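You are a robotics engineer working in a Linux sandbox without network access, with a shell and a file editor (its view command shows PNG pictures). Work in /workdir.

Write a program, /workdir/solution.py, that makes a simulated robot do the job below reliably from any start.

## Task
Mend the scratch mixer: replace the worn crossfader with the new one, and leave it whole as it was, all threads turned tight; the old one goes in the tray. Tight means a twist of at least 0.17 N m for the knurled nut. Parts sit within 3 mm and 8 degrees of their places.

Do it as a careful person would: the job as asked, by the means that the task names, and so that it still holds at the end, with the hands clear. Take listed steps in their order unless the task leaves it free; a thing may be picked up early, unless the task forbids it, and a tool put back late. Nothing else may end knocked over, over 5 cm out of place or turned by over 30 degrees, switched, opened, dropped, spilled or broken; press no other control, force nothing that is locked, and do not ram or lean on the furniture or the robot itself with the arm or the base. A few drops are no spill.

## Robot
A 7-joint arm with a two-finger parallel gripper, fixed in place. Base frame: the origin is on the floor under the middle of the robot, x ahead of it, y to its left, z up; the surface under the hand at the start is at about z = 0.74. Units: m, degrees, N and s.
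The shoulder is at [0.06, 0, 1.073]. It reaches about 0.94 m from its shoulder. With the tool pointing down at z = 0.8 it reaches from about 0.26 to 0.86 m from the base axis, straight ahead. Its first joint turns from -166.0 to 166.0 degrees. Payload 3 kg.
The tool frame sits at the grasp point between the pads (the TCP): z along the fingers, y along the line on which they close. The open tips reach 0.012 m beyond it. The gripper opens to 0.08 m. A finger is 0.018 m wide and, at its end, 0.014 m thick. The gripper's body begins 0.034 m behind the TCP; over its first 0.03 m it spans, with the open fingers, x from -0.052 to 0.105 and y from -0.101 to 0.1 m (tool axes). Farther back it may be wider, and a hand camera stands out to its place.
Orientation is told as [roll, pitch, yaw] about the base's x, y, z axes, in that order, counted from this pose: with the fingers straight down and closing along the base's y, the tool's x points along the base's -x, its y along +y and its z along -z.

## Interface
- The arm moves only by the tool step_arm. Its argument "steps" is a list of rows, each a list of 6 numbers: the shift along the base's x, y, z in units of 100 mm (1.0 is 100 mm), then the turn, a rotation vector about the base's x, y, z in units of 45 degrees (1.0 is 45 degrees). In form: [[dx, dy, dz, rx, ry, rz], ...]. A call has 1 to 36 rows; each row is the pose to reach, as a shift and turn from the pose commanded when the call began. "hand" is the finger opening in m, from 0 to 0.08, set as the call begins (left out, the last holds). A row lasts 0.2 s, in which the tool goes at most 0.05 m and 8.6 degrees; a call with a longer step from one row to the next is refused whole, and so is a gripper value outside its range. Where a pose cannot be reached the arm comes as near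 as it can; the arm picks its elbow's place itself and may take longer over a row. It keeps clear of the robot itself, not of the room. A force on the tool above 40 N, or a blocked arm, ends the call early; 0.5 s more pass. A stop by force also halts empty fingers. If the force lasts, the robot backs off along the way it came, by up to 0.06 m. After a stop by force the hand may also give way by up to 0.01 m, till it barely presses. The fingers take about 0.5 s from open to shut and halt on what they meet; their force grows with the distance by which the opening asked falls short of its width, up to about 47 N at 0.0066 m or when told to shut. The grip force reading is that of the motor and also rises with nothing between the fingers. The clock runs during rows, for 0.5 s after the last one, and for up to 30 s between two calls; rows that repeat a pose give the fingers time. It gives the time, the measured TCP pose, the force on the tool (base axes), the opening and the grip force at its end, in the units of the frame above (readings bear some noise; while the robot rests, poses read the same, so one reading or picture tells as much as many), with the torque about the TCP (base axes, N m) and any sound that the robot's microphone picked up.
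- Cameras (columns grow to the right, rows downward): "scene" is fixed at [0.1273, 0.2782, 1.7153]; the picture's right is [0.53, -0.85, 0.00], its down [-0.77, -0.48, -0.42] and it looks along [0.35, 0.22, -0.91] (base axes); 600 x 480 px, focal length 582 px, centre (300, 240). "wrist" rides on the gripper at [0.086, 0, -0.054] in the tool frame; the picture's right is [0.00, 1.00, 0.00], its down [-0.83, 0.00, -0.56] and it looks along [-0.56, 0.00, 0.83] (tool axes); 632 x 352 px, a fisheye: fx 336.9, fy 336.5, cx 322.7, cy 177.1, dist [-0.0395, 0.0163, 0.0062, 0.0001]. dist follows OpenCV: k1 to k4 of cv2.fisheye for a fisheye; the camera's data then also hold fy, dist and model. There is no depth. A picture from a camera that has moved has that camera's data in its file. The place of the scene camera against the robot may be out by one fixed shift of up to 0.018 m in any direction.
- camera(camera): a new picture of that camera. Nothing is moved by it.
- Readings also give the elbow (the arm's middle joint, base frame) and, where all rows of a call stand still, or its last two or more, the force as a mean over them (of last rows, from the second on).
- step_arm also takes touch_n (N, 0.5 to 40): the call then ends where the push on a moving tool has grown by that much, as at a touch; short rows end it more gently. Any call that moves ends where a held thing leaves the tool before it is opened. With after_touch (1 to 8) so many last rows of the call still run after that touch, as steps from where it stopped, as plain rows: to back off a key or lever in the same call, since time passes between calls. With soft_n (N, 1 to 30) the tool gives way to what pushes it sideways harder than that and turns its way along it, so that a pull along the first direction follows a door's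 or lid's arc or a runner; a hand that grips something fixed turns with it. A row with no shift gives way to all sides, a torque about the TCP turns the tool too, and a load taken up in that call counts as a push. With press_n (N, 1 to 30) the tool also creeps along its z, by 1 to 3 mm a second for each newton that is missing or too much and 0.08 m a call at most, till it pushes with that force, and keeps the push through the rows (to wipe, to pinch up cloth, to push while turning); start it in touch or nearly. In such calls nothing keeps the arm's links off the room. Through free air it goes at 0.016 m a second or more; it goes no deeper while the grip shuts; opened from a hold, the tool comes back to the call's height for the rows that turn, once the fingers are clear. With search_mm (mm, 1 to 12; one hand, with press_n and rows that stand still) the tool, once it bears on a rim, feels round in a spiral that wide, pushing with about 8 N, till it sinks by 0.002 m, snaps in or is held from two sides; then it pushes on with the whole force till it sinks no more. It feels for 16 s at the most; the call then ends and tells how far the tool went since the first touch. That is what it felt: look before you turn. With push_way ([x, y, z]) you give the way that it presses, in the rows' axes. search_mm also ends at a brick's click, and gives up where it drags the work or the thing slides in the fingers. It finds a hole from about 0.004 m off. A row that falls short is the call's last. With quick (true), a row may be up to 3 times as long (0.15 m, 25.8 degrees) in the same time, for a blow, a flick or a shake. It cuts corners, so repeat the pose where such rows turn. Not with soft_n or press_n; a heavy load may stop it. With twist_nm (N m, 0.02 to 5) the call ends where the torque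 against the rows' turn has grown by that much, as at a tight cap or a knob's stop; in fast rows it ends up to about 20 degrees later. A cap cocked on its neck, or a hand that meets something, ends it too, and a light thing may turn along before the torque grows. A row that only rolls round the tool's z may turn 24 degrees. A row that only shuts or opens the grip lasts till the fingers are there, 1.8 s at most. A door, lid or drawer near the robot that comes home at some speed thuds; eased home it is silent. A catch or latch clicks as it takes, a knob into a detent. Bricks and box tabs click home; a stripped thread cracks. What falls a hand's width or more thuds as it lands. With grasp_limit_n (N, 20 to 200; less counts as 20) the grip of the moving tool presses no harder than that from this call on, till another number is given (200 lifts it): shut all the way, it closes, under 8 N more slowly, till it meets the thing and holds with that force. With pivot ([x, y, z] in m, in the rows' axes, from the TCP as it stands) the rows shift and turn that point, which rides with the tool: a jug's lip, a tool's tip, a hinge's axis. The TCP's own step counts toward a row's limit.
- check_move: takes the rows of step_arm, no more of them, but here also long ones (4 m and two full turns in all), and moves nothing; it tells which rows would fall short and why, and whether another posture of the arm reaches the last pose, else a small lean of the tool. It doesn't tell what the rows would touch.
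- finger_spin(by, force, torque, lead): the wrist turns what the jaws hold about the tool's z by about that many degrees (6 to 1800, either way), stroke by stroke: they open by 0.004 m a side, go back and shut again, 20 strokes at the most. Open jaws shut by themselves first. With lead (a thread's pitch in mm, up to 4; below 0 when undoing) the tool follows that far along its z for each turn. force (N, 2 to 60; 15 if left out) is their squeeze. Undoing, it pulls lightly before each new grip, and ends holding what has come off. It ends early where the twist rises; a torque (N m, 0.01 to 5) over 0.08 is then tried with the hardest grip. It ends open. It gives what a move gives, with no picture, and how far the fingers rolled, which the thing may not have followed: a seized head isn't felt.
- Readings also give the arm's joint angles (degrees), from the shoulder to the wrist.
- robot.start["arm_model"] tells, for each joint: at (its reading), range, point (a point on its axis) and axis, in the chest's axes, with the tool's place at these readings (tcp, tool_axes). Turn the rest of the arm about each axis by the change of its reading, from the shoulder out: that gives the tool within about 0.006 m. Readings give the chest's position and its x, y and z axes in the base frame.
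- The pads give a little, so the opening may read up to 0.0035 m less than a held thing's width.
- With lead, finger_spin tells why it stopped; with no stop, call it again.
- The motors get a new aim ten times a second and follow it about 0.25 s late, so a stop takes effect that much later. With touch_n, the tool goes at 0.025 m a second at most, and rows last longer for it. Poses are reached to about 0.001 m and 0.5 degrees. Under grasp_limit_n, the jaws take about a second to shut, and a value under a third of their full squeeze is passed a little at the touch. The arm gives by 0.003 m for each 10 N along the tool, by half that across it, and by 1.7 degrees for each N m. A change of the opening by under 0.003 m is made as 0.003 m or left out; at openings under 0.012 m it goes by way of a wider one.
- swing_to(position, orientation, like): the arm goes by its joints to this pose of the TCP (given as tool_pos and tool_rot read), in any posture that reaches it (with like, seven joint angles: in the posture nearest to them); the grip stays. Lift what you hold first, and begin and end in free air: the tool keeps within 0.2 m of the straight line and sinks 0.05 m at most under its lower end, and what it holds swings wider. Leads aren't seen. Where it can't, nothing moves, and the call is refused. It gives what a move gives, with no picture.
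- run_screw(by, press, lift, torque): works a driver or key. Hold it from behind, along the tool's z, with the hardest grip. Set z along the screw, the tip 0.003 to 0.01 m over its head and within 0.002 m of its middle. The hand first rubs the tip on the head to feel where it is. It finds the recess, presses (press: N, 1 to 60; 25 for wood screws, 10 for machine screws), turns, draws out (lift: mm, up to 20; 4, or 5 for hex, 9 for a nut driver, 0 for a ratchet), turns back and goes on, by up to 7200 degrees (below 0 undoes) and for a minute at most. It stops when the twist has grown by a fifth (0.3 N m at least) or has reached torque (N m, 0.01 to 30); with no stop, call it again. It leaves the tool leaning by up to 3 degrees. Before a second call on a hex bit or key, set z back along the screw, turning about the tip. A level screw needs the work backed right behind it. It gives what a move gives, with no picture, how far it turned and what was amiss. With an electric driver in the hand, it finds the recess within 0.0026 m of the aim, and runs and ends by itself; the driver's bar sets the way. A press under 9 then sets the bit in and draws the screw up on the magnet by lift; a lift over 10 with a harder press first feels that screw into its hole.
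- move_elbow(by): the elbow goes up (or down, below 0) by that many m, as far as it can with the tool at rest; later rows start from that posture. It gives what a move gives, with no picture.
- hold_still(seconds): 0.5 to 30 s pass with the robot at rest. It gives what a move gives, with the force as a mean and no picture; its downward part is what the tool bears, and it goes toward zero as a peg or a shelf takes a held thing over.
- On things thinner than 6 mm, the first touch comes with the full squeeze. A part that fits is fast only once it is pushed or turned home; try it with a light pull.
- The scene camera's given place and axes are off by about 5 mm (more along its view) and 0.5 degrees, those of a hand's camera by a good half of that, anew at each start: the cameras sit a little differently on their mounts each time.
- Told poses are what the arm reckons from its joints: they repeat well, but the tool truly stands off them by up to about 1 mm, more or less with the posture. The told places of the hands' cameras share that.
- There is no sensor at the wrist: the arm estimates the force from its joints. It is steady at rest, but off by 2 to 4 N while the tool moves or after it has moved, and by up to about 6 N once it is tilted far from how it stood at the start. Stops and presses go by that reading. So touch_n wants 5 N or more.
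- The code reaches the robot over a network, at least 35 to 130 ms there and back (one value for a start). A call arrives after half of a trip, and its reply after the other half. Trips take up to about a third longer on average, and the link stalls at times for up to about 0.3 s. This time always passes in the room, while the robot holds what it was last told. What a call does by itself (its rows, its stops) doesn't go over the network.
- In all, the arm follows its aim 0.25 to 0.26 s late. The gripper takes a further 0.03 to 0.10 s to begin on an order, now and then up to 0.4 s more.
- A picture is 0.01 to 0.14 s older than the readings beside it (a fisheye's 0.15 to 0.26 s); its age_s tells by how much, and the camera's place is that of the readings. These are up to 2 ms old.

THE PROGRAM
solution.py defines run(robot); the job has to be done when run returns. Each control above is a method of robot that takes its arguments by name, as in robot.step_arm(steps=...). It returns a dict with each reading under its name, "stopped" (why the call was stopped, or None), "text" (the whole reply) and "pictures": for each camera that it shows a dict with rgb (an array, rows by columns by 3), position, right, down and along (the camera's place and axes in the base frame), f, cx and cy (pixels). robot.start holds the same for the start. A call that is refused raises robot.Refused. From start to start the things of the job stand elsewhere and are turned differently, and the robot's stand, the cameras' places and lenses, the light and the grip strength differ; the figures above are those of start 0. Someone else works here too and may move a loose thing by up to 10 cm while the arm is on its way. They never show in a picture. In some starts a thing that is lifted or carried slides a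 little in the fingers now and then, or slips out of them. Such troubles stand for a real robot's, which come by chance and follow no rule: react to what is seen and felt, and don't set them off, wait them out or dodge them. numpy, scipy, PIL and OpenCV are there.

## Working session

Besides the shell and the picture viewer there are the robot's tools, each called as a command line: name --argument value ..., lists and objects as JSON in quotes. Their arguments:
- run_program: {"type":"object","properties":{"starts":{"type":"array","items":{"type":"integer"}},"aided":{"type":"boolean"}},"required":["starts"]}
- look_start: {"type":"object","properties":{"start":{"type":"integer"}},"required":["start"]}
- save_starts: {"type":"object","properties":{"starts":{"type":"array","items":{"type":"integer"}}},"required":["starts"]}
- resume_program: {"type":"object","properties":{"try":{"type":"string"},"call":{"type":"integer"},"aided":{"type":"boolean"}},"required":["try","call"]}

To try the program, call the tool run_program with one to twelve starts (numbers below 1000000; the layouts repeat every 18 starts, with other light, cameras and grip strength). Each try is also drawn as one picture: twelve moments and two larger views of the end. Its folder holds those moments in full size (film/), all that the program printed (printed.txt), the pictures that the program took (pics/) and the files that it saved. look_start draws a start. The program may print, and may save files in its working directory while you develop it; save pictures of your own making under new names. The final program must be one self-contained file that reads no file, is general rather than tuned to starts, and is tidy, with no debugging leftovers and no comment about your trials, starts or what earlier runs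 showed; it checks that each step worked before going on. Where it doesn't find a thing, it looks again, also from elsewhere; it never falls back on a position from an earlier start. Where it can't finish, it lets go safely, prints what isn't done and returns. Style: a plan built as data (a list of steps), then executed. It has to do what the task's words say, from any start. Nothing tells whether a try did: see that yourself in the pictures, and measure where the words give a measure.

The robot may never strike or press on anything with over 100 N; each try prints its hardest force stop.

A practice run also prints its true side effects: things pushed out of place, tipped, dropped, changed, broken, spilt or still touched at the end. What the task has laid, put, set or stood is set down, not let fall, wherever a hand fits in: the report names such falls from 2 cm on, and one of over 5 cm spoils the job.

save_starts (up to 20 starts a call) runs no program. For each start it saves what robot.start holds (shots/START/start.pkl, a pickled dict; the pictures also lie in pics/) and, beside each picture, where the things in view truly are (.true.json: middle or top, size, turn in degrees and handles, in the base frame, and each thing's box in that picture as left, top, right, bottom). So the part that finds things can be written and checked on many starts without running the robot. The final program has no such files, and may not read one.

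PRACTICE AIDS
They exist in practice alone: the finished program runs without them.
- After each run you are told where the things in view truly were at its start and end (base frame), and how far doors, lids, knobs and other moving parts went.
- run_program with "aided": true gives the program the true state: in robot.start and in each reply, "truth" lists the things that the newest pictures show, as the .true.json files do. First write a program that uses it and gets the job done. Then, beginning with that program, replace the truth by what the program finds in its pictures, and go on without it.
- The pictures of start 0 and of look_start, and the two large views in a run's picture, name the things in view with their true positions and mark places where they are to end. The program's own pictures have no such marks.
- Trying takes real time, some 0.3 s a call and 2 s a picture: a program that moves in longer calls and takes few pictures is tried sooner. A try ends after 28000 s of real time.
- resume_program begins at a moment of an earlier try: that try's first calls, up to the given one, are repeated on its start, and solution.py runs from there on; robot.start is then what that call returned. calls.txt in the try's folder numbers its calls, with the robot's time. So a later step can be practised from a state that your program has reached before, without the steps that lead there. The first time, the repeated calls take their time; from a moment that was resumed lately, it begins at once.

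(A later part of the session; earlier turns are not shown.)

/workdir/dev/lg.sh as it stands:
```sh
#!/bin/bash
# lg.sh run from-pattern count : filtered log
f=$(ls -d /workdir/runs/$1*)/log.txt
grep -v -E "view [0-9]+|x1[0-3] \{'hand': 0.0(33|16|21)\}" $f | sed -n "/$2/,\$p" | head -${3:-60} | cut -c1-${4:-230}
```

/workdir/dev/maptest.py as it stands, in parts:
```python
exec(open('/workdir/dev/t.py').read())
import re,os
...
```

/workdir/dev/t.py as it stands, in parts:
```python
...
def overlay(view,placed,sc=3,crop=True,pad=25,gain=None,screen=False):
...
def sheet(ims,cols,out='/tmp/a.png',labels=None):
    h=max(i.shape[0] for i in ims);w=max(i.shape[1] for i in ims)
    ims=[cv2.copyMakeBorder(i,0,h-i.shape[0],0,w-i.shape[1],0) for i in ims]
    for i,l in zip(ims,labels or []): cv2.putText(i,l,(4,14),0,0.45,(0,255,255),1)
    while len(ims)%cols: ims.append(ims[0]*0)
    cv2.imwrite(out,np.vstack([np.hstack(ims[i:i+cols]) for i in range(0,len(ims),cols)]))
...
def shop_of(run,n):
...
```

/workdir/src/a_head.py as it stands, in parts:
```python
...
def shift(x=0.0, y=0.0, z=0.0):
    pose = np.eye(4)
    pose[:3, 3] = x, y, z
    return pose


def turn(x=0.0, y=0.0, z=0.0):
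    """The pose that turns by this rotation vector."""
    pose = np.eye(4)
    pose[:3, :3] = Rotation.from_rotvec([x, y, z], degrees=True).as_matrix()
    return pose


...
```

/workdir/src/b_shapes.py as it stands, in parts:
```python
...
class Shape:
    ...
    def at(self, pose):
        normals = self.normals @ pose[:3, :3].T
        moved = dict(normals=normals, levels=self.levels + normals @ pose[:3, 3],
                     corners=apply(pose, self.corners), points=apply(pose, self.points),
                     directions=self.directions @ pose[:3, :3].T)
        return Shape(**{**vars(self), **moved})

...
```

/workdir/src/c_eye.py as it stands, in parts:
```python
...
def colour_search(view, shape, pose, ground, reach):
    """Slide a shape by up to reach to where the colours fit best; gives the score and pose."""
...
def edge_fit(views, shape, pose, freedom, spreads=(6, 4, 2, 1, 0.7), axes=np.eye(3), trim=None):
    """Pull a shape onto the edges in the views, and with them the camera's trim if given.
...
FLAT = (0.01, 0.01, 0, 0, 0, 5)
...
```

```bash
cd /workdir; for s in 12 13 14 15 16 17; do echo "--- $s"; grep -E ">>>>>|SETBACK|=====" runs/023_start$s/log.txt | cut -c1-170; done
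```

```text
--- 12
[  0    0.0] ===== find the mixer, the tray and the new fader
[ 29   39.5] ===== pull off the cap
[ 44   60.5] ===== undo the right nut
[ 81  148.5] ===== stand the new fader up
[123  198.4] ===== undo the left nut
[152  279.1] >>>>> DROP left nut (387.2 486.6 847.4 yaw -83.6 tilt 0.4)
[153  279.9] !!!!! SETBACK the left nut slipped out of the fingers
[190  364.6] >>>>> DROP left nut (380.1 265.0 748.0 yaw -90.2 tilt 0.1)
[191  365.5] !!!!! SETBACK the left nut slipped out of the fingers
[203  376.5] >>>>> DROP left nut (380.4 264.8 754.1 yaw -87.1 tilt 0.3)
[204  377.8] !!!!! SETBACK the left nut slipped out of the fingers
[245  434.3] !!!!! SETBACK the left nut is not to be found
[280  489.0] !!!!! SETBACK the left nut is not to be found
[317  541.1] !!!!! SETBACK the arm did not get where it was sent
[354  591.9] !!!!! SETBACK the arm did not get where it was sent
[394  653.9] !!!!! SETBACK the arm did not get where it was sent
[394  653.9] ===== let go
--- 13
[  0    0.0] ===== find the mixer, the tray and the new fader
[ 29   39.1] ===== pull off the cap
[ 44   62.1] ===== undo the right nut
[ 81  152.1] ===== stand the new fader up
[123  202.8] ===== undo the left nut
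[160  294.9] ===== lift off the cover
[175  320.6] ===== put the worn fader in the tray
[228  401.6] !!!!! SETBACK the arm did not get where it was sent
[265  460.1] !!!!! SETBACK the arm did not get where it was sent
[305  525.9] !!!!! SETBACK the arm did not get where it was sent
[342  585.2] !!!!! SETBACK the arm did not get where it was sent
[376  641.5] !!!!! SETBACK the arm did not get where it was sent
[410  697.6] !!!!! SETBACK the arm did not get where it was sent
[444  754.0] !!!!! SETBACK the arm did not get where it was sent
[481  812.7] !!!!! SETBACK the arm did not get where it was sent
[481  812.7] ===== let go
--- 14
[  0    0.0] ===== find the mixer, the tray and the new fader
[ 29   37.8] ===== pull off the cap
[ 44   59.6] ===== undo the right nut
[ 81  149.9] ===== stand the new fader up
[123  198.6] ===== undo the left nut
[160  285.9] ===== lift off the cover
[172  305.0] >>>>> DROP cover (675.8 101.9 750.5 yaw -164.9 tilt 0.1)
[173  306.5] !!!!! SETBACK the cover slipped out of the fingers
[193  327.9] ===== put the worn fader in the tray
[213  352.7] ===== plug in the new fader
[234  379.7] ===== put the cover back
[246  393.7] >>>>> DROP cover (654.2 154.8 849.3 yaw -150.1 tilt 0.4)
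[247  394.5] !!!!! SETBACK the cover slipped out of the fingers
[270  418.7] !!!!! SETBACK the cover is not to be found
[293  446.0] !!!!! SETBACK the cover is not to be found
[319  476.0] !!!!! SETBACK the cover is not to be found
[342  503.5] !!!!! SETBACK the cover is not to be found
[365  530.7] !!!!! SETBACK the cover is not to be found
[388  557.1] !!!!! SETBACK the cover is not to be found
[414  588.4] !!!!! SETBACK the cover is not to be found
[414  588.4] ===== let go
--- 15
[  0    0.0] ===== find the mixer, the tray and the new fader
[ 29   38.7] ===== pull off the cap
[ 44   60.2] ===== undo the right nut
[ 81  150.2] ===== stand the new fader up
[123  196.1] ===== undo the left nut
[160  285.3] ===== lift off the cover
[175  308.7] ===== put the worn fader in the tray
[182  320.1] >>>>> DROP worn fader (538.1 375.3 823.1 yaw -102.2 tilt 0.1)
[183  320.9] !!!!! SETBACK the worn fader slipped out of the fingers
[210  350.7] ===== plug in the new fader
[231  379.3] ===== put the cover back
[243  393.8] >>>>> DROP cover (658.3 40.3 850.2 yaw -135.2 tilt 0.0)
[244  395.1] !!!!! SETBACK the cover slipped out of the fingers
[265  421.9] ===== do the left nut up tight
[319  536.0] ===== do the right nut up tight
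[374  658.0] ===== push the cap on
[395  684.6] ===== take the hand away
--- 16
[  0    0.0] ===== find the mixer, the tray and the new fader
[ 29   36.9] ===== pull off the cap
[ 44   59.0] ===== undo the right nut
[ 81  148.9] ===== stand the new fader up
[ 97  168.5] >>>>> DROP new fader (505.5 19.1 767.4 yaw -0.1 tilt 90.2)
[ 98  169.8] !!!!! SETBACK the new fader slipped out of the fingers
[113  186.4] >>>>> DROP new fader (505.6 18.9 857.1 yaw 0.2 tilt 90.7)
[114  187.2] !!!!! SETBACK the new fader slipped out of the fingers
[157  235.7] ===== undo the left nut
[186  315.2] >>>>> DROP left nut (454.7 346.2 847.1 yaw -97.9 tilt 0.1)
[187  316.5] !!!!! SETBACK the left nut slipped out of the fingers
[220  393.2] !!!!! SETBACK the left nut is still held fast
[252  469.9] !!!!! SETBACK the left nut is still held fast
[288  552.4] >>>>> DROP left nut (484.9 128.6 759.8 yaw -89.9 tilt 0.2)
[289  553.2] !!!!! SETBACK the left nut slipped out of the fingers
[302  563.8] !!!!! SETBACK the left nut is no longer where it was
[310  568.7] !!!!! SETBACK the left nut is no longer where it was
[318  573.5] !!!!! SETBACK the left nut is no longer where it was
[326  578.4] !!!!! SETBACK the left nut is no longer where it was
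[326  578.4] ===== let go
--- 17
[  0    0.0] ===== find the mixer, the tray and the new fader
[ 35   46.5] ===== pull off the cap
[ 42   56.9] >>>>> DROP cap (416.4 428.4 843.3 yaw -100.7 tilt 0.4)
[ 43   58.2] !!!!! SETBACK the cap slipped out of the fingers
[ 61   81.4] ===== undo the right nut
[ 98  172.4] ===== stand the new fader up
[140  223.7] ===== undo the left nut
[177  317.1] ===== lift off the cover
[188  335.5] >>>>> DROP cover (548.8 76.3 780.2 yaw -134.9 tilt 0.2)
[189  336.8] !!!!! SETBACK the cover slipped out of the fingers
[209  358.7] ===== put the worn fader in the tray
[229  384.7] ===== plug in the new fader
[241  400.7] >>>>> DROP new fader (429.1 116.1 851.5 yaw 169.4 tilt 0.2)
[242  402.1] !!!!! SETBACK the new fader slipped out of the fingers
[279  445.0] >>>>> DROP new fader (428.9 114.6 854.0 yaw 170.0 tilt 0.3)
[280  445.9] !!!!! SETBACK the new fader slipped out of the fingers
[290  458.8] !!!!! SETBACK the fingers missed the new fader
[303  472.6] >>>>> DROP new fader (412.2 145.2 778.7 yaw 141.2 tilt 89.9)
[304  473.9] !!!!! SETBACK the new fader slipped out of the fingers
[333  509.3] !!!!! SETBACK the fingers met something on their way to the new fader
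[342  519.8] !!!!! SETBACK the fingers met something on their way to the new fader
[411  597.8] !!!!! SETBACK the new fader slipped out of the fingers
[488  680.9] !!!!! SETBACK the new fader does not stay upright
[488  680.9] ===== let go
```

```bash
cd /workdir; dev/lg.sh 023_start13 "put the worn" 130 250; ls runs/023_start13 | head -20; ls runs/023_start13/film
```

```text
[175  320.6] ===== put the worn fader in the tray
[176  324.2]    x10 {'hand': 0.08} [599.3, 348.2, 864.8] [-0.2, 0.1, 95.6] F [-0.5, 0.0, -0.7] gap 79.6 
[177  324.2] mixer 0.76 (599.3 349.1 740.0 yaw -84.3 tilt 0.0) TRUE d=[-0.1, -1.4, 0.5] yaw -84.0 tilt 0
[177  324.2] standoff worn fader 0.3 [0.74, 0.74, 0.74] TRUE d=[-0.7, -0.9, 0.1] yaw -84.0 tilt 0
[178  326.2]    x2 {'hand': 0.042499999999999996} [599.8, 349.0, 843.5] [0.2, -0.2, 95.9] F [0.8, -0.5, -0.2] gap 42.5 
[179  329.2]    x12 {'touch_n': 7} [599.5, 349.6, 808.4] [-0.2, 0.1, 95.9] F [-0.4, 0.1, 1.4] gap 42.5 
[180  330.3]    x1 {'hand': 0} [599.4, 349.8, 809.3] [-0.2, 0.1, 95.9] F [1.4, 0.2, 1.3] gap 21.3 
[181  332.3]    x7 {'touch_n': 31} [599.2, 349.7, 827.1] [-0.2, 0.1, 95.9] F [-0.3, 0.8, -2.2] gap 21.3 heard: pop
[182  333.6]    x3  [599.4, 349.6, 847.2] [-0.2, 0.1, 95.9] F [0.9, 0.1, -2.5] gap 21.3 
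[183  333.6] chose cost 0.17 (best 0.17) (594.2 522.5 865.0 yaw -93.7 tilt 180.0) wind 0
[184  336.2]    x9  [593.6, 523.0, 865.2] [-0.2, -0.2, 86.5] F [-0.3, -0.4, -0.7] gap 21.3 
[185  336.2] in hand worn fader True [0.74, 0.61, 0.61] off [0.7 0.  0.3] [0. 0. 0.] TRUE d=[-0.4, -0.7, -0.0] yaw -94.0 tilt 1
[185  336.2] shows tray True 0.39 (638.8 561.6 740.0 yaw 93.4 tilt 0.0) TRUE d=[-1.2, -2.4, 8.5] yaw -86.0 tilt None
[186  336.2] chose cost 0.75 (best 0.75) (639.4 551.6 772.7 yaw -134.9 tilt 168.0) wind -41
[187  339.1]    x9  [639.6, 551.9, 827.8] [-0.7, -11.8, 45.1] F [1.1, 0.7, -0.9] gap 21.3 
[188  339.1] in hand worn fader True [0.48, 0.61, 0.63] off [0.7 0.  0.3] [0. 0. 0.] TRUE d=[-0.3, -0.0, -0.5] yaw -135.0 tilt 12
[189  340.5]    x3  [639.1, 551.7, 797.7] [-0.7, -11.7, 45.2] F [0.5, -0.2, 0.4] gap 21.3 
[190  343.5]    x12 {'touch_n': 7} [639.5, 552.3, 772.6] [-1.1, -12.3, 45.2] F [0.1, 0.4, 1.8] gap 21.3 stopped in row 12: TOUCH
[191  344.6]    x1 {'hand': 0.042499999999999996} [639.5, 552.2, 772.5] [-1.1, -12.3, 45.2] F [0.5, 0.9, 0.6] gap 42.3 
[192  346.2]    x5  [639.5, 551.7, 827.6] [-1.1, -12.3, 45.2] F [1.1, 0.4, -1.6] gap 42.3 
[193  346.2] chose cost 0.09 (best 0.09) (594.3 513.2 865.0 yaw -94.2 tilt 180.0) wind 0
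[194  348.2]    x6 {'hand': 0.08} [593.8, 513.1, 864.6] [-0.2, -0.4, 85.9] F [0.2, 0.2, -0.1] gap 80.0 
[195  348.2] shows worn fader False 0.18 (650.4 537.0 758.5 yaw -140.0 tilt 12.3) TRUE d=[-9.4, 0.8, 13.4] yaw -135.0 tilt 90
[195  348.2] sightings worn fader [('0.36', '(650.9 542.2 755.0 yaw 45.2 tilt 90.0)')]
[195  348.2] shows worn fader False 0.36 (650.9 542.2 755.0 yaw 45.2 tilt 90.0) TRUE d=[0.1, 0.1, 0.0] yaw -135.0 tilt 90
[196  348.2] chose cost 0.05 (best 0.05) (584.8 482.7 940.0 yaw -109.2 tilt 180.0) wind -14
[197  350.8]    x5 {'hand': 0.08} [584.8, 482.8, 940.6] [-0.2, -0.2, 70.8] F [0.4, -0.6, -0.7] gap 80.0 
[198  350.8] sightings worn fader [('0.35', '(649.9 540.7 755.0 yaw 45.5 tilt 90.0)')]
[199  350.8] chose cost 0.07 (best 0.07) (610.5 495.8 865.0 yaw -95.9 tilt 180.0) wind 0
[200  354.3]    x3 {'hand': 0.08} [610.5, 495.9, 864.4] [-0.2, -0.1, 83.9] F [0.7, -0.9, -0.4] gap 80.0 
[201  354.3] shows worn fader False 0.34 (650.6 542.3 755.0 yaw 45.4 tilt 90.0) TRUE d=[-0.2, 0.2, 0.0] yaw -135.0 tilt 90
[201  354.3] sightings worn fader [('0.34', '(650.6 542.3 755.0 yaw 45.4 tilt 90.0)')]
[201  354.3] shows worn fader False 0.34 (650.6 542.3 755.0 yaw 45.4 tilt 90.0) TRUE d=[-0.2, 0.2, 0.0] yaw -135.0 tilt 90
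[202  354.3] chose cost 0.05 (best 0.05) (618.0 489.0 940.0 yaw -49.2 tilt 180.0) wind 47
[203  357.4]    x6 {'hand': 0.08} [618.0, 488.8, 940.7] [-0.1, 0.1, 131.0] F [0.0, 0.3, -0.6] gap 80.0 
[204  357.4] sightings worn fader [('0.46', '(650.8 541.1 755.0 yaw 45.2 tilt 90.0)')]
[205  362.2]    x10 {'hand': 0.08} [366.1, 134.8, 1089.1] [0.2, -0.3, 19.9] F [1.2, 2.0, -1.1] gap 80.0 
[206  362.2] sightings worn fader [('0.29', '(756.3 124.5 748.0 yaw -122.1 tilt 47.0)')]
[207  362.2] chose cost 0.07 (best 0.07) (690.9 118.3 865.0 yaw -125.3 tilt 180.0) wind 0
[208  367.0]    x9 {'hand': 0.08} [690.6, 118.8, 864.5] [0.3, 0.2, 54.5] F [-0.6, 0.7, -0.3] gap 80.0 
[209  367.0] shows worn fader False 0.21 (758.9 122.4 748.0 yaw -122.0 tilt 47.0) TRUE d=[94.6, -408.6, -0.1] yaw -135.0 tilt 90
[209  367.0] sightings worn fader []
[210  371.1]    x14 {'hand': 0.08} [223.6, 320.4, 1089.5] [-0.2, -0.1, 55.3] F [0.6, 0.3, -1.3] gap 80.0 
[211  371.1] sightings worn fader [('0.28', '(651.2 538.1 755.0 yaw 51.5 tilt 90.0)'), ('0.27', '(648.4 541.5 755.0 yaw 39.3 tilt 90.0)')]
[212  376.5]    x10 {'hand': 0.08} [376.5, -99.4, 1090.2] [-0.1, 0.0, -14.7] F [-0.2, 0.3, -0.9] gap 80.0 
[213  376.5] sightings worn fader [('0.32', '(594.2 -313.5 749.8 yaw 179.2 tilt 0.0)'), ('0.29', '(523.8 -313.5 749.8 yaw 0.5 tilt 0.0)'), ('0.29', '(524.8 -433.7 748.0 yaw -179.7 tilt 47.0)'), ('0.29', '(756.7 122.1 748.0 yaw -122.5 tilt 47.0)')]
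[214  376.5] chose cost 1.29 (best 1.29) (488.1 -257.5 865.0 yaw 107.2 tilt 180.0) wind -90
[215  381.4]    x7 {'hand': 0.08} [488.1, -258.2, 865.7] [0.0, 0.4, -72.7] F [-1.2, -0.8, -1.0] gap 80.0 
[216  381.4] shows worn fader False 0.20 (598.2 -313.3 749.8 yaw 179.6 tilt 0.0) TRUE d=[-59.8, -848.3, 4.9] yaw -135.0 tilt 90
[216  381.4] sightings worn fader []
[217  381.4] chose cost 0.38 (best 0.38) (420.9 -251.9 865.0 yaw 149.1 tilt 180.0) wind -45
[218  384.3]    x4 {'hand': 0.08} [421.3, -251.5, 864.5] [0.2, -0.3, -31.0] F [0.8, 0.1, -0.1] gap 80.0 
[219  384.3] shows worn fader False 0.16 (527.4 -316.7 749.8 yaw -3.4 tilt 0.0) TRUE d=[-130.6, -851.7, 4.9] yaw -135.0 tilt 90
[219  384.3] sightings worn fader []
[220  387.6]    x8 {'hand': 0.08} [276.8, -274.7, 1090.0] [0.0, -0.3, -44.6] F [-1.1, 0.5, -0.2] gap 80.0 
[221  387.6] sightings worn fader [('0.28', '(526.6 -436.9 748.0 yaw 179.9 tilt 47.0)'), ('0.28', '(499.3 -343.9 749.8 yaw 84.6 tilt 0.0)'), ('0.26', '(572.6 -436.6 748.0 yaw -179.1 tilt 47.0)'), ('0.25', '(592.3 -318.7 749.8 yaw 0.2 tilt 0.0)')]
[222  387.6] chose cost 1.69 (best 1.69) (433.6 -353.7 865.0 yaw -174.2 tilt 180.0) wind 0
[223  392.6]    x7 {'hand': 0.08} [433.6, -353.3, 865.2] [0.2, 0.1, 5.9] F [0.1, 0.1, 0.5] gap 80.0 
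[224  392.6] shows worn fader False 0.18 (528.3 -439.2 748.0 yaw -180.0 tilt 47.0) TRUE d=[-129.7, -966.8, -0.1] yaw -135.0 tilt 90
[224  392.6] sightings worn fader []
[225  392.6] chose cost 0.37 (best 0.37) (400.5 -275.9 865.0 yaw -169.6 tilt 180.0) wind 0
[226  395.9]    x3 {'hand': 0.08} [401.0, -277.0, 865.3] [-0.3, 0.2, 10.4] F [0.4, 0.4, -1.1] gap 80.0 
[227  395.9] shows worn fader False 0.26 (499.9 -346.9 749.8 yaw 89.9 tilt 0.0) TRUE d=[-158.1, -881.9, 4.9] yaw -135.0 tilt 90
[227  395.9] sightings worn fader [('0.26', '(499.9 -346.9 749.8 yaw 89.9 tilt 0.0)')]
[227  395.9] shows worn fader False 0.18 (498.1 -346.9 749.8 yaw 84.3 tilt 0.0) TRUE d=[-159.9, -881.9, 4.9] yaw -135.0 tilt 90
[228  401.6]    x16 {'hand': 0.08} [293.1, -81.2, 931.9] [0.0, 0.3, 32.4] F [1.0, 0.7, -1.3] gap 80.0 out of reach, approached as far as the arm can: row 5 (row 5: joint 2, 4 at its end (1 is at the shoulder); short by 0.031 m and 3.0 degrees)
[228  401.6] !!!!! SETBACK the arm did not get where it was sent
[229  402.6]    x2  [293.3, -81.0, 936.5] [0.1, 0.3, 32.4] F [0.9, 0.9, -2.2] gap 80.0 
[230  402.6] chose cost 0.09 (best 0.09) (594.3 513.2 865.0 yaw -94.2 tilt 180.0) wind 0
[231  407.0]    x14 {'hand': 0.08} [594.4, 514.4, 864.9] [-0.1, 0.0, 85.8] F [-0.6, -0.8, -0.2] gap 80.0 
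[232  407.0] shows worn fader False 0.16 (649.6 536.6 758.5 yaw -139.2 tilt 12.3) TRUE d=[-10.2, 0.4, 13.4] yaw -135.0 tilt 90
[232  407.0] sightings worn fader [('0.32', '(650.5 541.7 755.0 yaw 45.3 tilt 90.0)')]
[232  407.0] shows worn fader False 0.32 (650.6 541.7 755.0 yaw 45.3 tilt 90.0) TRUE d=[-0.3, -0.4, 0.0] yaw -135.0 tilt 90
[233  407.0] chose cost 0.05 (best 0.05) (584.8 482.7 940.0 yaw -109.2 tilt 180.0) wind -14
[234  409.5]    x5 {'hand': 0.08} [584.7, 483.2, 939.3] [-0.1, 0.0, 70.7] F [2.2, -0.8, -0.8] gap 80.0 
[235  409.5] sightings worn fader [('0.31', '(650.9 541.2 755.0 yaw 45.0 tilt 90.0)')]
[236  409.5] chose cost 0.07 (best 0.07) (611.4 496.3 865.0 yaw -95.9 tilt 180.0) wind 0
[237  412.9]    x3 {'hand': 0.08} [611.0, 496.2, 865.0] [0.3, -0.2, 84.2] F [1.0, -1.3, -1.0] gap 80.0 
[238  412.9] shows worn fader False 0.31 (650.7 541.8 755.0 yaw 45.4 tilt 90.0) TRUE d=[-0.1, -0.3, 0.0] yaw -135.0 tilt 90
[238  412.9] sightings worn fader [('0.31', '(650.7 541.8 755.0 yaw 45.4 tilt 90.0)')]
[238  412.9] shows worn fader False 0.31 (650.7 541.8 755.0 yaw 45.3 tilt 90.0) TRUE d=[-0.1, -0.3, 0.0] yaw -135.0 tilt 90
[239  412.9] chose cost 0.05 (best 0.05) (618.0 489.0 940.0 yaw -49.2 tilt 180.0) wind 47
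[240  415.3]    x4 {'hand': 0.08} [617.9, 489.3, 940.5] [0.0, 0.1, 130.8] F [0.0, -0.2, -1.1] gap 80.0 
[241  415.3] sightings worn fader [('0.43', '(650.5 541.7 755.0 yaw 45.2 tilt 90.0)')]
[242  420.3]    x10 {'hand': 0.08} [366.0, 134.8, 1089.6] [0.1, -0.4, 20.3] F [1.8, 0.7, 0.1] gap 80.0 
[243  420.3] sightings worn fader [('0.28', '(756.6 124.3 748.0 yaw -121.5 tilt 47.0)')]
[244  420.3] chose cost 0.07 (best 0.07) (691.1 118.1 865.0 yaw -125.3 tilt 180.0) wind 0
[245  425.3]    x9 {'hand': 0.08} [691.7, 118.4, 864.6] [0.1, 0.2, 54.3] F [0.4, 0.5, 0.4] gap 80.0 
[246  425.3] shows worn fader False 0.22 (758.5 122.3 748.0 yaw -121.9 tilt 47.0) TRUE d=[94.2, -408.8, -0.1] yaw -135.0 tilt 90
[246  425.3] sightings worn fader []
[247  430.4]    x14 {'hand': 0.08} [222.3, 320.0, 1090.1] [-0.1, -0.1, 55.4] F [2.3, 0.0, -1.0] gap 80.0 
[248  430.4] sightings worn fader []
[249  435.9]    x10 {'hand': 0.08} [376.5, -99.5, 1089.6] [-0.2, 0.1, -14.8] F [-1.3, 1.2, -0.4] gap 80.0 
[250  435.9] sightings worn fader [('0.34', '(593.4 -313.2 749.8 yaw 179.0 tilt 0.0)'), ('0.30', '(523.7 -313.2 749.8 yaw 0.2 tilt 0.0)'), ('0.29', '(756.5 121.9 748.0 yaw -122.3 tilt 47.0)'), ('0.29', '(526.1 -433.0 748.0 yaw -179.4 tilt 47.0)')]
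[251  435.9] chose cost 1.20 (best 1.20) (487.3 -257.2 865.0 yaw 107.2 tilt 180.0) wind -90
[252  441.6]    x7 {'hand': 0.08} [487.6, -257.4, 865.5] [0.2, 0.3, -72.6] F [-0.1, -0.6, -1.3] gap 80.0 
[253  441.6] shows worn fader False 0.19 (597.5 -313.7 749.8 yaw 179.6 tilt 0.0) TRUE d=[-60.5, -848.7, 4.9] yaw -135.0 tilt 90
[253  441.6] sightings worn fader []
[254  441.6] chose cost 0.38 (best 0.38) (420.7 -251.6 865.0 yaw 149.1 tilt 180.0) wind -45
[255  444.4]    x4 {'hand': 0.08} [421.4, -251.3, 865.3] [-0.2, 0.0, -30.8] F [1.0, 0.9, 0.0] gap 80.0 
[256  444.4] shows worn fader False 0.16 (526.9 -316.9 749.8 yaw -3.7 tilt 0.0) TRUE d=[-131.1, -851.9, 4.9] yaw -135.0 tilt 90
[256  444.4] sightings worn fader []
[257  447.6]    x6 {'hand': 0.08} [276.3, -274.7, 1089.6] [0.0, -0.4, -44.9] F [0.6, 0.2, -0.5] gap 80.0 
[258  447.6] sightings worn fader [('0.27', '(499.3 -344.0 749.8 yaw 84.4 tilt 0.0)'), ('0.27', '(526.6 -437.1 748.0 yaw 179.7 tilt 47.0)'), ('0.25', '(579.9 -437.2 748.0 yaw -179.7 tilt 47.0)'), ('0.25', '(601.5 -318.4 749.8 yaw 1.0 tilt 0.0)')]
[259  447.6] chose cost 0.37 (best 0.37) (400.5 -276.0 865.0 yaw -169.6 tilt 180.0) wind 0
[260  452.7]    x6 {'hand': 0.08} [400.5, -275.7, 864.7] [0.2, -0.1, 10.3] F [-0.4, 0.6, 0.4] gap 80.0 
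[261  452.7] shows worn fader False 0.27 (500.5 -347.1 749.8 yaw 89.8 tilt 0.0) TRUE d=[-157.5, -882.1, 4.9] yaw -135.0 tilt 90
[261  452.7] sightings worn fader [('0.27', '(500.5 -347.1 749.8 yaw 89.9 tilt 0.0)')]
[261  452.7] shows worn fader False 0.27 (500.5 -347.1 749.8 yaw 89.9 tilt 0.0) TRUE d=[-157.5, -882.1, 4.9] yaw -135.0 tilt 90
[262  452.7] chose cost 1.69 (best 1.69) (433.6 -353.9 865.0 yaw -174.2 tilt 180.0) wind 0
[263  455.7]    x5 {'hand': 0.08} [433.5, -353.8, 865.2] [0.2, 0.3, 6.0] F [0.2, 0.4, -1.5] gap 80.0 
[264  455.7] shows worn fader False 0.19 (525.3 -439.6 748.0 yaw -179.5 tilt 47.0) TRUE d=[-132.8, -967.2, -0.1] yaw -135.0 tilt 90
[264  455.7] sightings worn fader []
[265  460.1]    x17 {'hand': 0.08} [286.7, -80.4, 948.7] [-0.2, 0.0, 35.2] F [1.4, 0.3, 0.0] gap 80.0 out of reach, approached as far as the arm can: row 6 (row 6: joint 2, 4 at its end (1 is at the shoulder); short by 0.006 m and 1.0 degrees)
[265  460.1] !!!!! SETBACK the arm did not get where it was sent
[266  461.1]    x2  [286.8, -80.2, 953.4] [0.1, 0.1, 35.1] F [0.3, 0.4, -2.2] gap 80.0 
[267  461.1] chose cost 0.09 (best 0.09) (594.3 513.2 865.0 yaw -94.2 tilt 180.0) wind 0
[268  464.7]    x14 {'hand': 0.08} [593.9, 512.7, 864.5] [0.1, 0.3, 85.8] F [0.1, -0.2, -0.7] gap 80.0 
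[269  464.7] shows worn fader False 0.15 (646.2 533.5 758.5 yaw -138.4 tilt 12.3) TRUE d=[-13.5, -2.8, 13.4] yaw -135.0 tilt 90
[269  464.7] sightings worn fader [('0.33', '(650.5 542.4 755.0 yaw 45.3 tilt 90.0)')]
[269  464.7] shows worn fader False 0.32 (650.5 542.4 755.0 yaw 45.3 tilt 90.0) TRUE d=[-0.4, 0.3, 0.0] yaw -135.0 tilt 90
[270  464.7] chose cost 0.05 (best 0.05) (584.8 482.7 940.0 yaw -109.2 tilt 180.0) wind -14
[271  467.3]    x5 {'hand': 0.08} [584.6, 483.2, 940.4] [0.2, 0.0, 70.5] F [0.1, -0.8, -1.5] gap 80.0 
[272  467.3] sightings worn fader [('0.33', '(650.7 541.1 755.0 yaw 45.6 tilt 90.0)')]
[273  467.3] chose cost 0.07 (best 0.07) (611.4 496.2 865.0 yaw -95.9 tilt 180.0) wind 0
[274  470.7]    x3 {'hand': 0.08} [611.4, 495.4, 864.5] [0.2, -0.1, 84.1] F [0.9, -1.3, 1.4] gap 80.0 
[275  470.7] shows worn fader False 0.27 (648.9 544.0 755.0 yaw 44.7 tilt 90.0) TRUE d=[-2.0, 1.8, 0.0] yaw -135.0 tilt 90
[275  470.7] sightings worn fader [('0.27', '(649.0 544.0 755.0 yaw 44.6 tilt 90.0)')]
[275  470.7] shows worn fader False 0.27 (648.9 544.0 755.0 yaw 44.7 tilt 90.0) TRUE d=[-2.0, 1.8, 0.0] yaw -135.0 tilt 90
[276  470.7] chose cost 0.05 (best 0.05) (618.0 489.0 940.0 yaw -49.2 tilt 180.0) wind 47
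bench.pkl
calls.txt
film
film.png
log.txt
pics
printed.txt
solution.py
v001.pkl
v002.pkl
v003.pkl
v004.pkl
v005.pkl
v006.pkl
v007.pkl
v008.pkl
v009.pkl
v010.pkl
v011.pkl
v012.pkl
00_0s.png
01_29s.png
02_64s.png
03_89s.png
04_132s.png
05_185s.png
06_261s.png
07_362s.png
08_500s.png
09_590s.png
10_698s.png
11_814s.png
```

```bash
cd /workdir; grep -n "view" runs/023_start13/log.txt | sed -n 40,56p; cat > /tmp/x.py <<'E'
exec(open('/workdir/dev/t.py').read())
ims=[];lab=[]
import re
log=open('/workdir/runs/023_start13/log.txt').read()
ns=[int(m.group(2)) for m in re.finditer(r'\[ *(\d+) +[\d.]+\]\s+view (\d+)',log) if int(m.group(1)) in (195,198,201,204)]
print(ns)
P=shift(.6509,.5422,.755)@turn(z=45.2)@turn(x=90)
for n in ns:
    shop,v=shop_of('023_start13',n); p=shop.parts['worn fader']
    print(colour_search(v,p.shape,P,'yellow',0)[0], edge_fit([v],p.shape,P,FLAT)[1])
    ims.append(overlay(v,p.shape.at(P),sc=450,pad=40))
sheet(ims,2)
E
python3 /tmp/x.py
```

```text
236:[188  339.1]    view 40 wrist
244:[195  348.2]    view 41 wrist
250:[198  350.8]    view 42 wrist
254:[201  354.3]    view 43 wrist
260:[204  357.4]    view 44 wrist
263:[206  362.2]    view 45 wrist
267:[209  367.0]    view 46 wrist
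271:[211  371.1]    view 47 wrist
274:[213  376.5]    view 48 wrist
278:[216  381.4]    view 49 wrist
283:[219  384.3]    view 50 wrist
287:[221  387.6]    view 51 wrist
291:[224  392.6]    view 52 wrist
296:[227  395.9]    view 53 wrist
305:[232  407.0]    view 54 wrist
311:[235  409.5]    view 55 wrist
315:[238  412.9]    view 56 wrist
[41, 42, 43, 44]
0.709363340352051 0.42789428587159767
0.6354624580563101 0.4408161970236954
0.6248751220006831 0.43564203206761615
0.8220054181185513 0.5025085390882138
```

View /tmp/a.png

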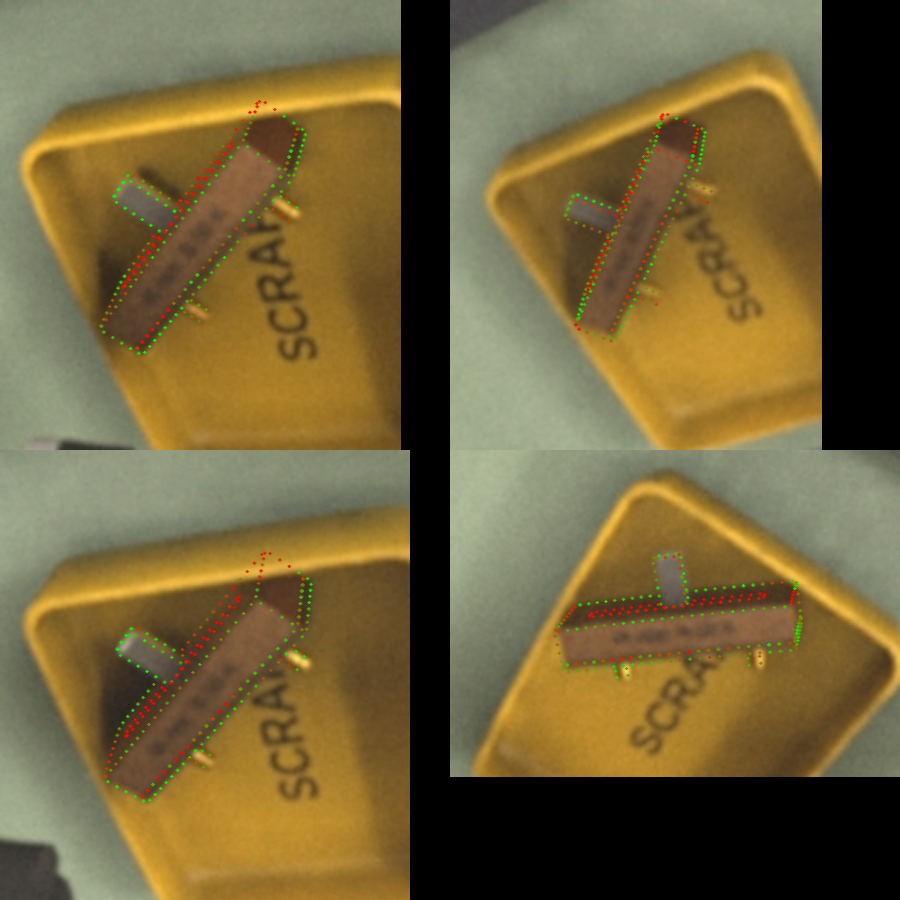

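```bash
cd /workdir; dev/lg.sh 023_start12 "^\[19[0-9]" 75 230
```

```text
[190  364.6]    x6 {'touch_n': 7} [380.4, 265.4, 770.6] [0.3, 0.1, 89.8] F [0.6, 0.4, -0.1] gap 23.6 
[190  364.6] >>>>> DROP left nut (380.1 265.0 748.0 yaw -90.2 tilt 0.1)
[191  365.5]    x1 {'hand': 0.044} [380.5, 265.2, 768.2] [0.3, 0.1, 89.8] F [0.4, 0.2, -0.3] gap 44.4 
[191  365.5] !!!!! SETBACK the left nut slipped out of the fingers
[192  367.7]    x8  [379.6, 265.9, 865.1] [0.3, 0.1, 89.8] F [-1.0, -0.7, -0.5] gap 44.4 
[193  367.7] chose cost 0.03 (best 0.03) (380.2 264.8 865.0 yaw -100.1 tilt 180.0) wind 0
[194  368.8]    x2 {'hand': 0.08} [379.7, 265.9, 865.1] [0.3, 0.1, 79.9] F [-1.4, -0.9, -1.0] gap 80.0 
[195  368.8] shows left nut True 0.62 (379.9 261.9 745.6 yaw -86.7 tilt 0.1) TRUE d=[-0.2, -3.1, 5.2] yaw -84.0 tilt 0
[196  368.8] chose cost 0.09 (best 0.09) (379.8 261.9 761.6 yaw -86.7 tilt 179.9) wind 14
[197  370.3]    x2 {'hand': 0.045} [379.2, 262.5, 816.2] [-0.3, 0.0, 93.4] F [-0.7, 0.0, -0.1] gap 45.0 
[198  370.3] shows left nut True 0.49 (380.5 259.9 745.6 yaw -87.1 tilt 0.1) TRUE d=[0.5, -5.1, 5.2] yaw -84.0 tilt 0
[199  371.5]    x2 {'hand': 0.045} [380.4, 259.5, 796.5] [0.1, -0.2, 92.9] F [-0.2, 0.5, -0.5] gap 45.0 
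[200  374.5]    x12 {'touch_n': 7} [380.9, 259.8, 761.4] [-0.3, 0.1, 92.9] F [-0.2, -0.4, -0.2] gap 45.0 
[201  375.5]    x1 {'hand': 0} [380.9, 259.7, 761.5] [-0.3, 0.1, 92.9] F [-0.4, -0.4, -0.2] gap 23.2 
[202  375.5] in hand left nut True [0.84, 0.84, 0.24] off [-5.1  0.2  5.5] [ 0.  -0.1 -0. ] TRUE d=[0.5, -0.3, -0.5] yaw -84.0 tilt 0
[203  376.5]    x1  [380.7, 259.8, 775.6] [-0.3, 0.1, 92.9] F [0.4, 0.2, -0.6] gap 23.2 
[203  376.5] >>>>> DROP left nut (380.4 264.8 754.1 yaw -87.1 tilt 0.3)
[204  377.8]    x1 {'hand': 0.044} [380.7, 259.8, 789.2] [-0.3, 0.1, 92.9] F [0.5, 0.0, -0.5] gap 44.2 
[204  377.8] !!!!! SETBACK the left nut slipped out of the fingers
[205  379.8]    x7  [380.6, 260.5, 865.0] [-0.3, 0.1, 92.9] F [-0.6, -0.5, -0.8] gap 44.2 
[206  379.8] chose cost 0.03 (best 0.03) (380.3 264.8 865.0 yaw -100.2 tilt 180.0) wind 0
[207  381.0]    x2 {'hand': 0.08} [380.7, 265.0, 865.0] [0.0, -0.1, 80.0] F [-1.5, -0.5, -0.7] gap 80.0 
[208  381.0] shows left nut False 0.29 (378.0 250.3 767.7 yaw -86.8 tilt 0.3) TRUE d=[-3.1, -15.7, 27.2] yaw -84.0 tilt 0
[208  381.0] sightings left nut []
[209  381.0] chose cost 0.06 (best 0.06) (346.7 262.0 940.0 yaw -175.2 tilt 180.0) wind -77
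[210  383.6]    x6 {'hand': 0.08} [346.1, 262.1, 940.1] [0.1, 0.1, 4.8] F [-0.5, -0.3, -0.3] gap 80.0 
[211  383.6] sightings left nut [('0.56', '(390.7 269.3 745.4 yaw -67.9 tilt 47.0)'), ('0.50', '(426.3 149.8 752.0 yaw 69.5 tilt 90.0)'), ('0.39', '(554.6 225.0 745.4 yaw -146.3 tilt 47.0)'), ('0.33', '(463.5 365.7 800.4 yaw -55.9
[212  383.6] chose cost 0.01 (best 0.01) (385.6 267.3 865.0 yaw -100.3 tilt 180.0) wind 0
[213  387.9]    x6 {'hand': 0.08} [385.7, 266.8, 864.8] [0.1, -0.1, 79.8] F [-1.0, -1.3, -0.5] gap 80.0 
[214  387.9] shows left nut False 0.36 (390.9 268.5 745.4 yaw -68.6 tilt 47.0) TRUE d=[4.7, 0.4, 2.5] yaw -84.0 tilt 0
[214  387.9] sightings left nut [('0.35', '(388.8 272.0 745.4 yaw -48.8 tilt 47.0)')]
[214  387.9] shows left nut False 0.35 (389.2 271.7 745.4 yaw -52.6 tilt 47.0) TRUE d=[3.9, 2.4, 2.5] yaw -84.0 tilt 0
[215  387.9] chose cost 0.01 (best 0.01) (433.4 147.2 865.0 yaw -116.2 tilt 180.0) wind 0
[216  390.4]    x6 {'hand': 0.08} [433.1, 146.7, 864.5] [0.0, -0.1, 63.5] F [-1.4, 0.0, 0.8] gap 80.0 
[217  390.4] shows left nut False 0.32 (434.1 143.0 752.0 yaw 69.0 tilt 90.0) TRUE d=[60.1, -125.7, 4.0] yaw -84.0 tilt 0
[217  390.4] sightings left nut []
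[218  390.4] chose cost 0.02 (best 0.02) (399.6 237.1 940.0 yaw -55.2 tilt 180.0) wind 49
[219  392.9]    x7 {'hand': 0.08} [399.8, 237.3, 940.5] [0.0, 0.0, 124.9] F [0.1, -0.3, -0.7] gap 80.0 
[220  392.9] sightings left nut [('0.49', '(557.4 420.4 800.4 yaw 15.4 tilt 47.0)'), ('0.46', '(485.0 414.6 795.0 yaw 0.0 tilt 0.0)'), ('0.44', '(373.8 272.5 745.4 yaw 46.1 tilt 47.0)'), ('0.42', '(479.2 397.3 800.4 yaw 61.7 tilt 
[221  392.9] chose cost 0.07 (best 0.07) (510.7 379.3 865.0 yaw -98.4 tilt 180.0) wind 0
[222  396.7]    x5 {'hand': 0.08} [511.0, 379.7, 865.0] [-0.1, 0.2, 81.7] F [-2.1, -0.6, -0.9] gap 80.0 
[223  396.7] shows left nut False 0.40 (552.8 435.7 800.4 yaw 26.5 tilt 47.0) TRUE d=[-25.7, 204.8, 57.5] yaw -110.0 tilt 0
[223  396.7] sightings left nut [('0.43', '(541.8 437.7 800.4 yaw -46.6 tilt 47.0)'), ('0.38', '(514.2 461.5 800.4 yaw 39.0 tilt 47.0)')]
[223  396.7] shows left nut False 0.34 (528.9 462.7 800.4 yaw -53.1 tilt 47.0) TRUE d=[-56.5, 233.4, 57.5] yaw -110.0 tilt 0
[223  396.7] shows left nut False 0.39 (514.1 462.5 800.4 yaw 40.5 tilt 47.0) TRUE d=[136.6, 192.3, 57.5] yaw -84.0 tilt 0
[224  396.7] chose cost 0.01 (best 0.01) (485.0 414.6 865.0 yaw -94.5 tilt 180.0) wind 0
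[225  399.2]    x2 {'hand': 0.08} [485.0, 415.1, 864.6] [-0.1, 0.2, 85.7] F [-0.1, 0.2, -0.8] gap 80.0 
[226  399.2] shows left nut False 0.25 (493.2 394.2 795.0 yaw -2.7 tilt 0.0) TRUE d=[112.2, 128.2, 54.5] yaw -84.0 tilt 0
[226  399.2] sightings left nut [('0.38', '(541.9 378.4 800.4 yaw -177.7 tilt 47.0)'), ('0.37', '(510.9 376.1 800.4 yaw -107.7 tilt 47.0)'), ('0.37', '(444.7 481.7 800.4 yaw 58.8 tilt 47.0)'), ('0.32', '(483.8 410.7 800.4 yaw 31.4
[226  399.2] shows left nut False 0.34 (540.4 379.0 800.4 yaw -177.8 tilt 47.0) TRUE d=[-40.8, 158.5, 57.5] yaw -110.0 tilt 0
[226  399.2] shows left nut False 0.36 (510.8 376.3 800.4 yaw -106.5 tilt 47.0) TRUE d=[124.5, 111.9, 57.5] yaw -84.0 tilt 0
[226  399.2] shows left nut False 0.38 (444.8 481.8 800.4 yaw 57.9 tilt 47.0) TRUE d=[68.5, 212.9, 57.5] yaw -84.0 tilt 0
[226  399.2] shows left nut False 0.33 (481.2 407.7 800.4 yaw 23.4 tilt 47.0) TRUE d=[102.4, 136.7, 57.5] yaw -84.0 tilt 0
[227  403.1]    x10 {'hand': 0.08} [308.5, 237.3, 1089.7] [0.2, -0.2, 37.6] F [-1.0, 0.5, -0.7] gap 80.0 
[228  403.1] sightings left nut [('0.71', '(389.5 269.7 745.4 yaw -60.5 tilt 47.0)'), ('0.45', '(557.7 232.4 745.4 yaw -68.0 tilt 47.0)'), ('0.39', '(616.9 227.5 745.4 yaw -11.0 tilt 47.0)')]
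[229  403.1] chose cost 0.01 (best 0.01) (552.6 230.3 865.0 yaw -112.4 tilt 180.0) wind 0
[230  407.6]    x8 {'hand': 0.08} [552.8, 230.1, 864.8] [0.1, 0.2, 67.5] F [-0.8, -0.1, -0.1] gap 80.0 
[231  407.6] shows left nut False 0.18 (551.8 221.9 745.4 yaw -77.1 tilt 47.0) TRUE d=[-34.6, -5.3, 2.5] yaw -110.0 tilt 0
[231  407.6] sightings left nut []
[232  411.3]    x13 {'hand': 0.08} [116.3, 372.7, 1090.4] [-0.1, 0.1, 72.7] F [-1.2, -1.1, -0.8] gap 80.0 
[233  411.3] sightings left nut [('0.56', '(384.8 260.0 745.4 yaw -125.2 tilt 47.0)'), ('0.31', '(380.5 531.0 745.4 yaw -105.2 tilt 47.0)')]
[234  411.3] chose cost 0.01 (best 0.01) (375.2 532.4 865.0 yaw -80.2 tilt 180.0) wind 0
[235  415.6]    x8 {'hand': 0.08} [375.2, 532.2, 864.8] [0.1, -0.2, 99.5] F [-0.4, 0.6, -0.5] gap 80.0 
[236  415.6] shows left nut False 0.21 (382.1 547.9 745.4 yaw -111.1 tilt 47.0) TRUE d=[-4.0, 283.9, 2.5] yaw -84.0 tilt 0
[236  415.6] sightings left nut [('0.36', '(401.5 517.9 807.1 yaw -31.8 tilt 90.0)'), ('0.33', '(435.0 513.6 800.4 yaw 0.7 tilt 47.0)'), ('0.33', '(385.8 494.5 818.4 yaw 10.1 tilt 47.0)')]
[236  415.6] shows left nut False 0.31 (419.1 522.2 807.1 yaw -25.1 tilt 90.0) TRUE d=[34.9, 249.4, 59.1] yaw -84.0 tilt 0
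[236  415.6] shows left nut False 0.31 (435.2 512.2 800.4 yaw 1.6 tilt 47.0) TRUE d=[54.4, 240.7, 57.5] yaw -84.0 tilt 0
[236  415.6] shows left nut False 0.28 (386.4 493.2 818.4 yaw 4.5 tilt 47.0) TRUE d=[5.9, 221.7, 75.5] yaw -84.0 tilt 0
[237  420.3]    x14 {'hand': 0.08} [389.7, 18.2, 1090.2] [0.4, 0.1, 2.9] F [-1.0, -0.2, -0.3] gap 80.0 
[238  420.3] sightings left nut [('0.51', '(373.1 267.5 745.4 yaw 49.9 tilt 47.0)'), ('0.44', '(557.4 241.0 745.4 yaw 10.4 tilt 47.0)'), ('0.43', '(442.2 346.0 800.4 yaw -117.5 tilt 47.0)'), ('0.39', '(614.3 218.2 745.4 yaw 77.4 t
[239  423.8]    x5 {'hand': 0.08} [346.3, -179.9, 1090.4] [-0.1, 0.0, -27.4] F [-0.7, 0.0, -1.3] gap 80.0 
[240  423.8] sightings left nut [('0.34', '(541.8 37.6 745.4 yaw 91.1 tilt 47.0)')]
[241  423.8] chose cost 0.01 (best 0.01) (547.3 37.7 865.0 yaw -131.1 tilt 180.0) wind 0
[242  428.1]    x8 {'hand': 0.08} [546.5, 38.1, 864.9] [-0.3, 0.0, 49.0] F [-2.5, -1.0, 1.0] gap 80.0 
[243  428.1] shows left nut False 0.29 (546.1 25.7 745.4 yaw 82.8 tilt 47.0) TRUE d=[-29.5, -201.0, 2.5] yaw -110.0 tilt 0
```

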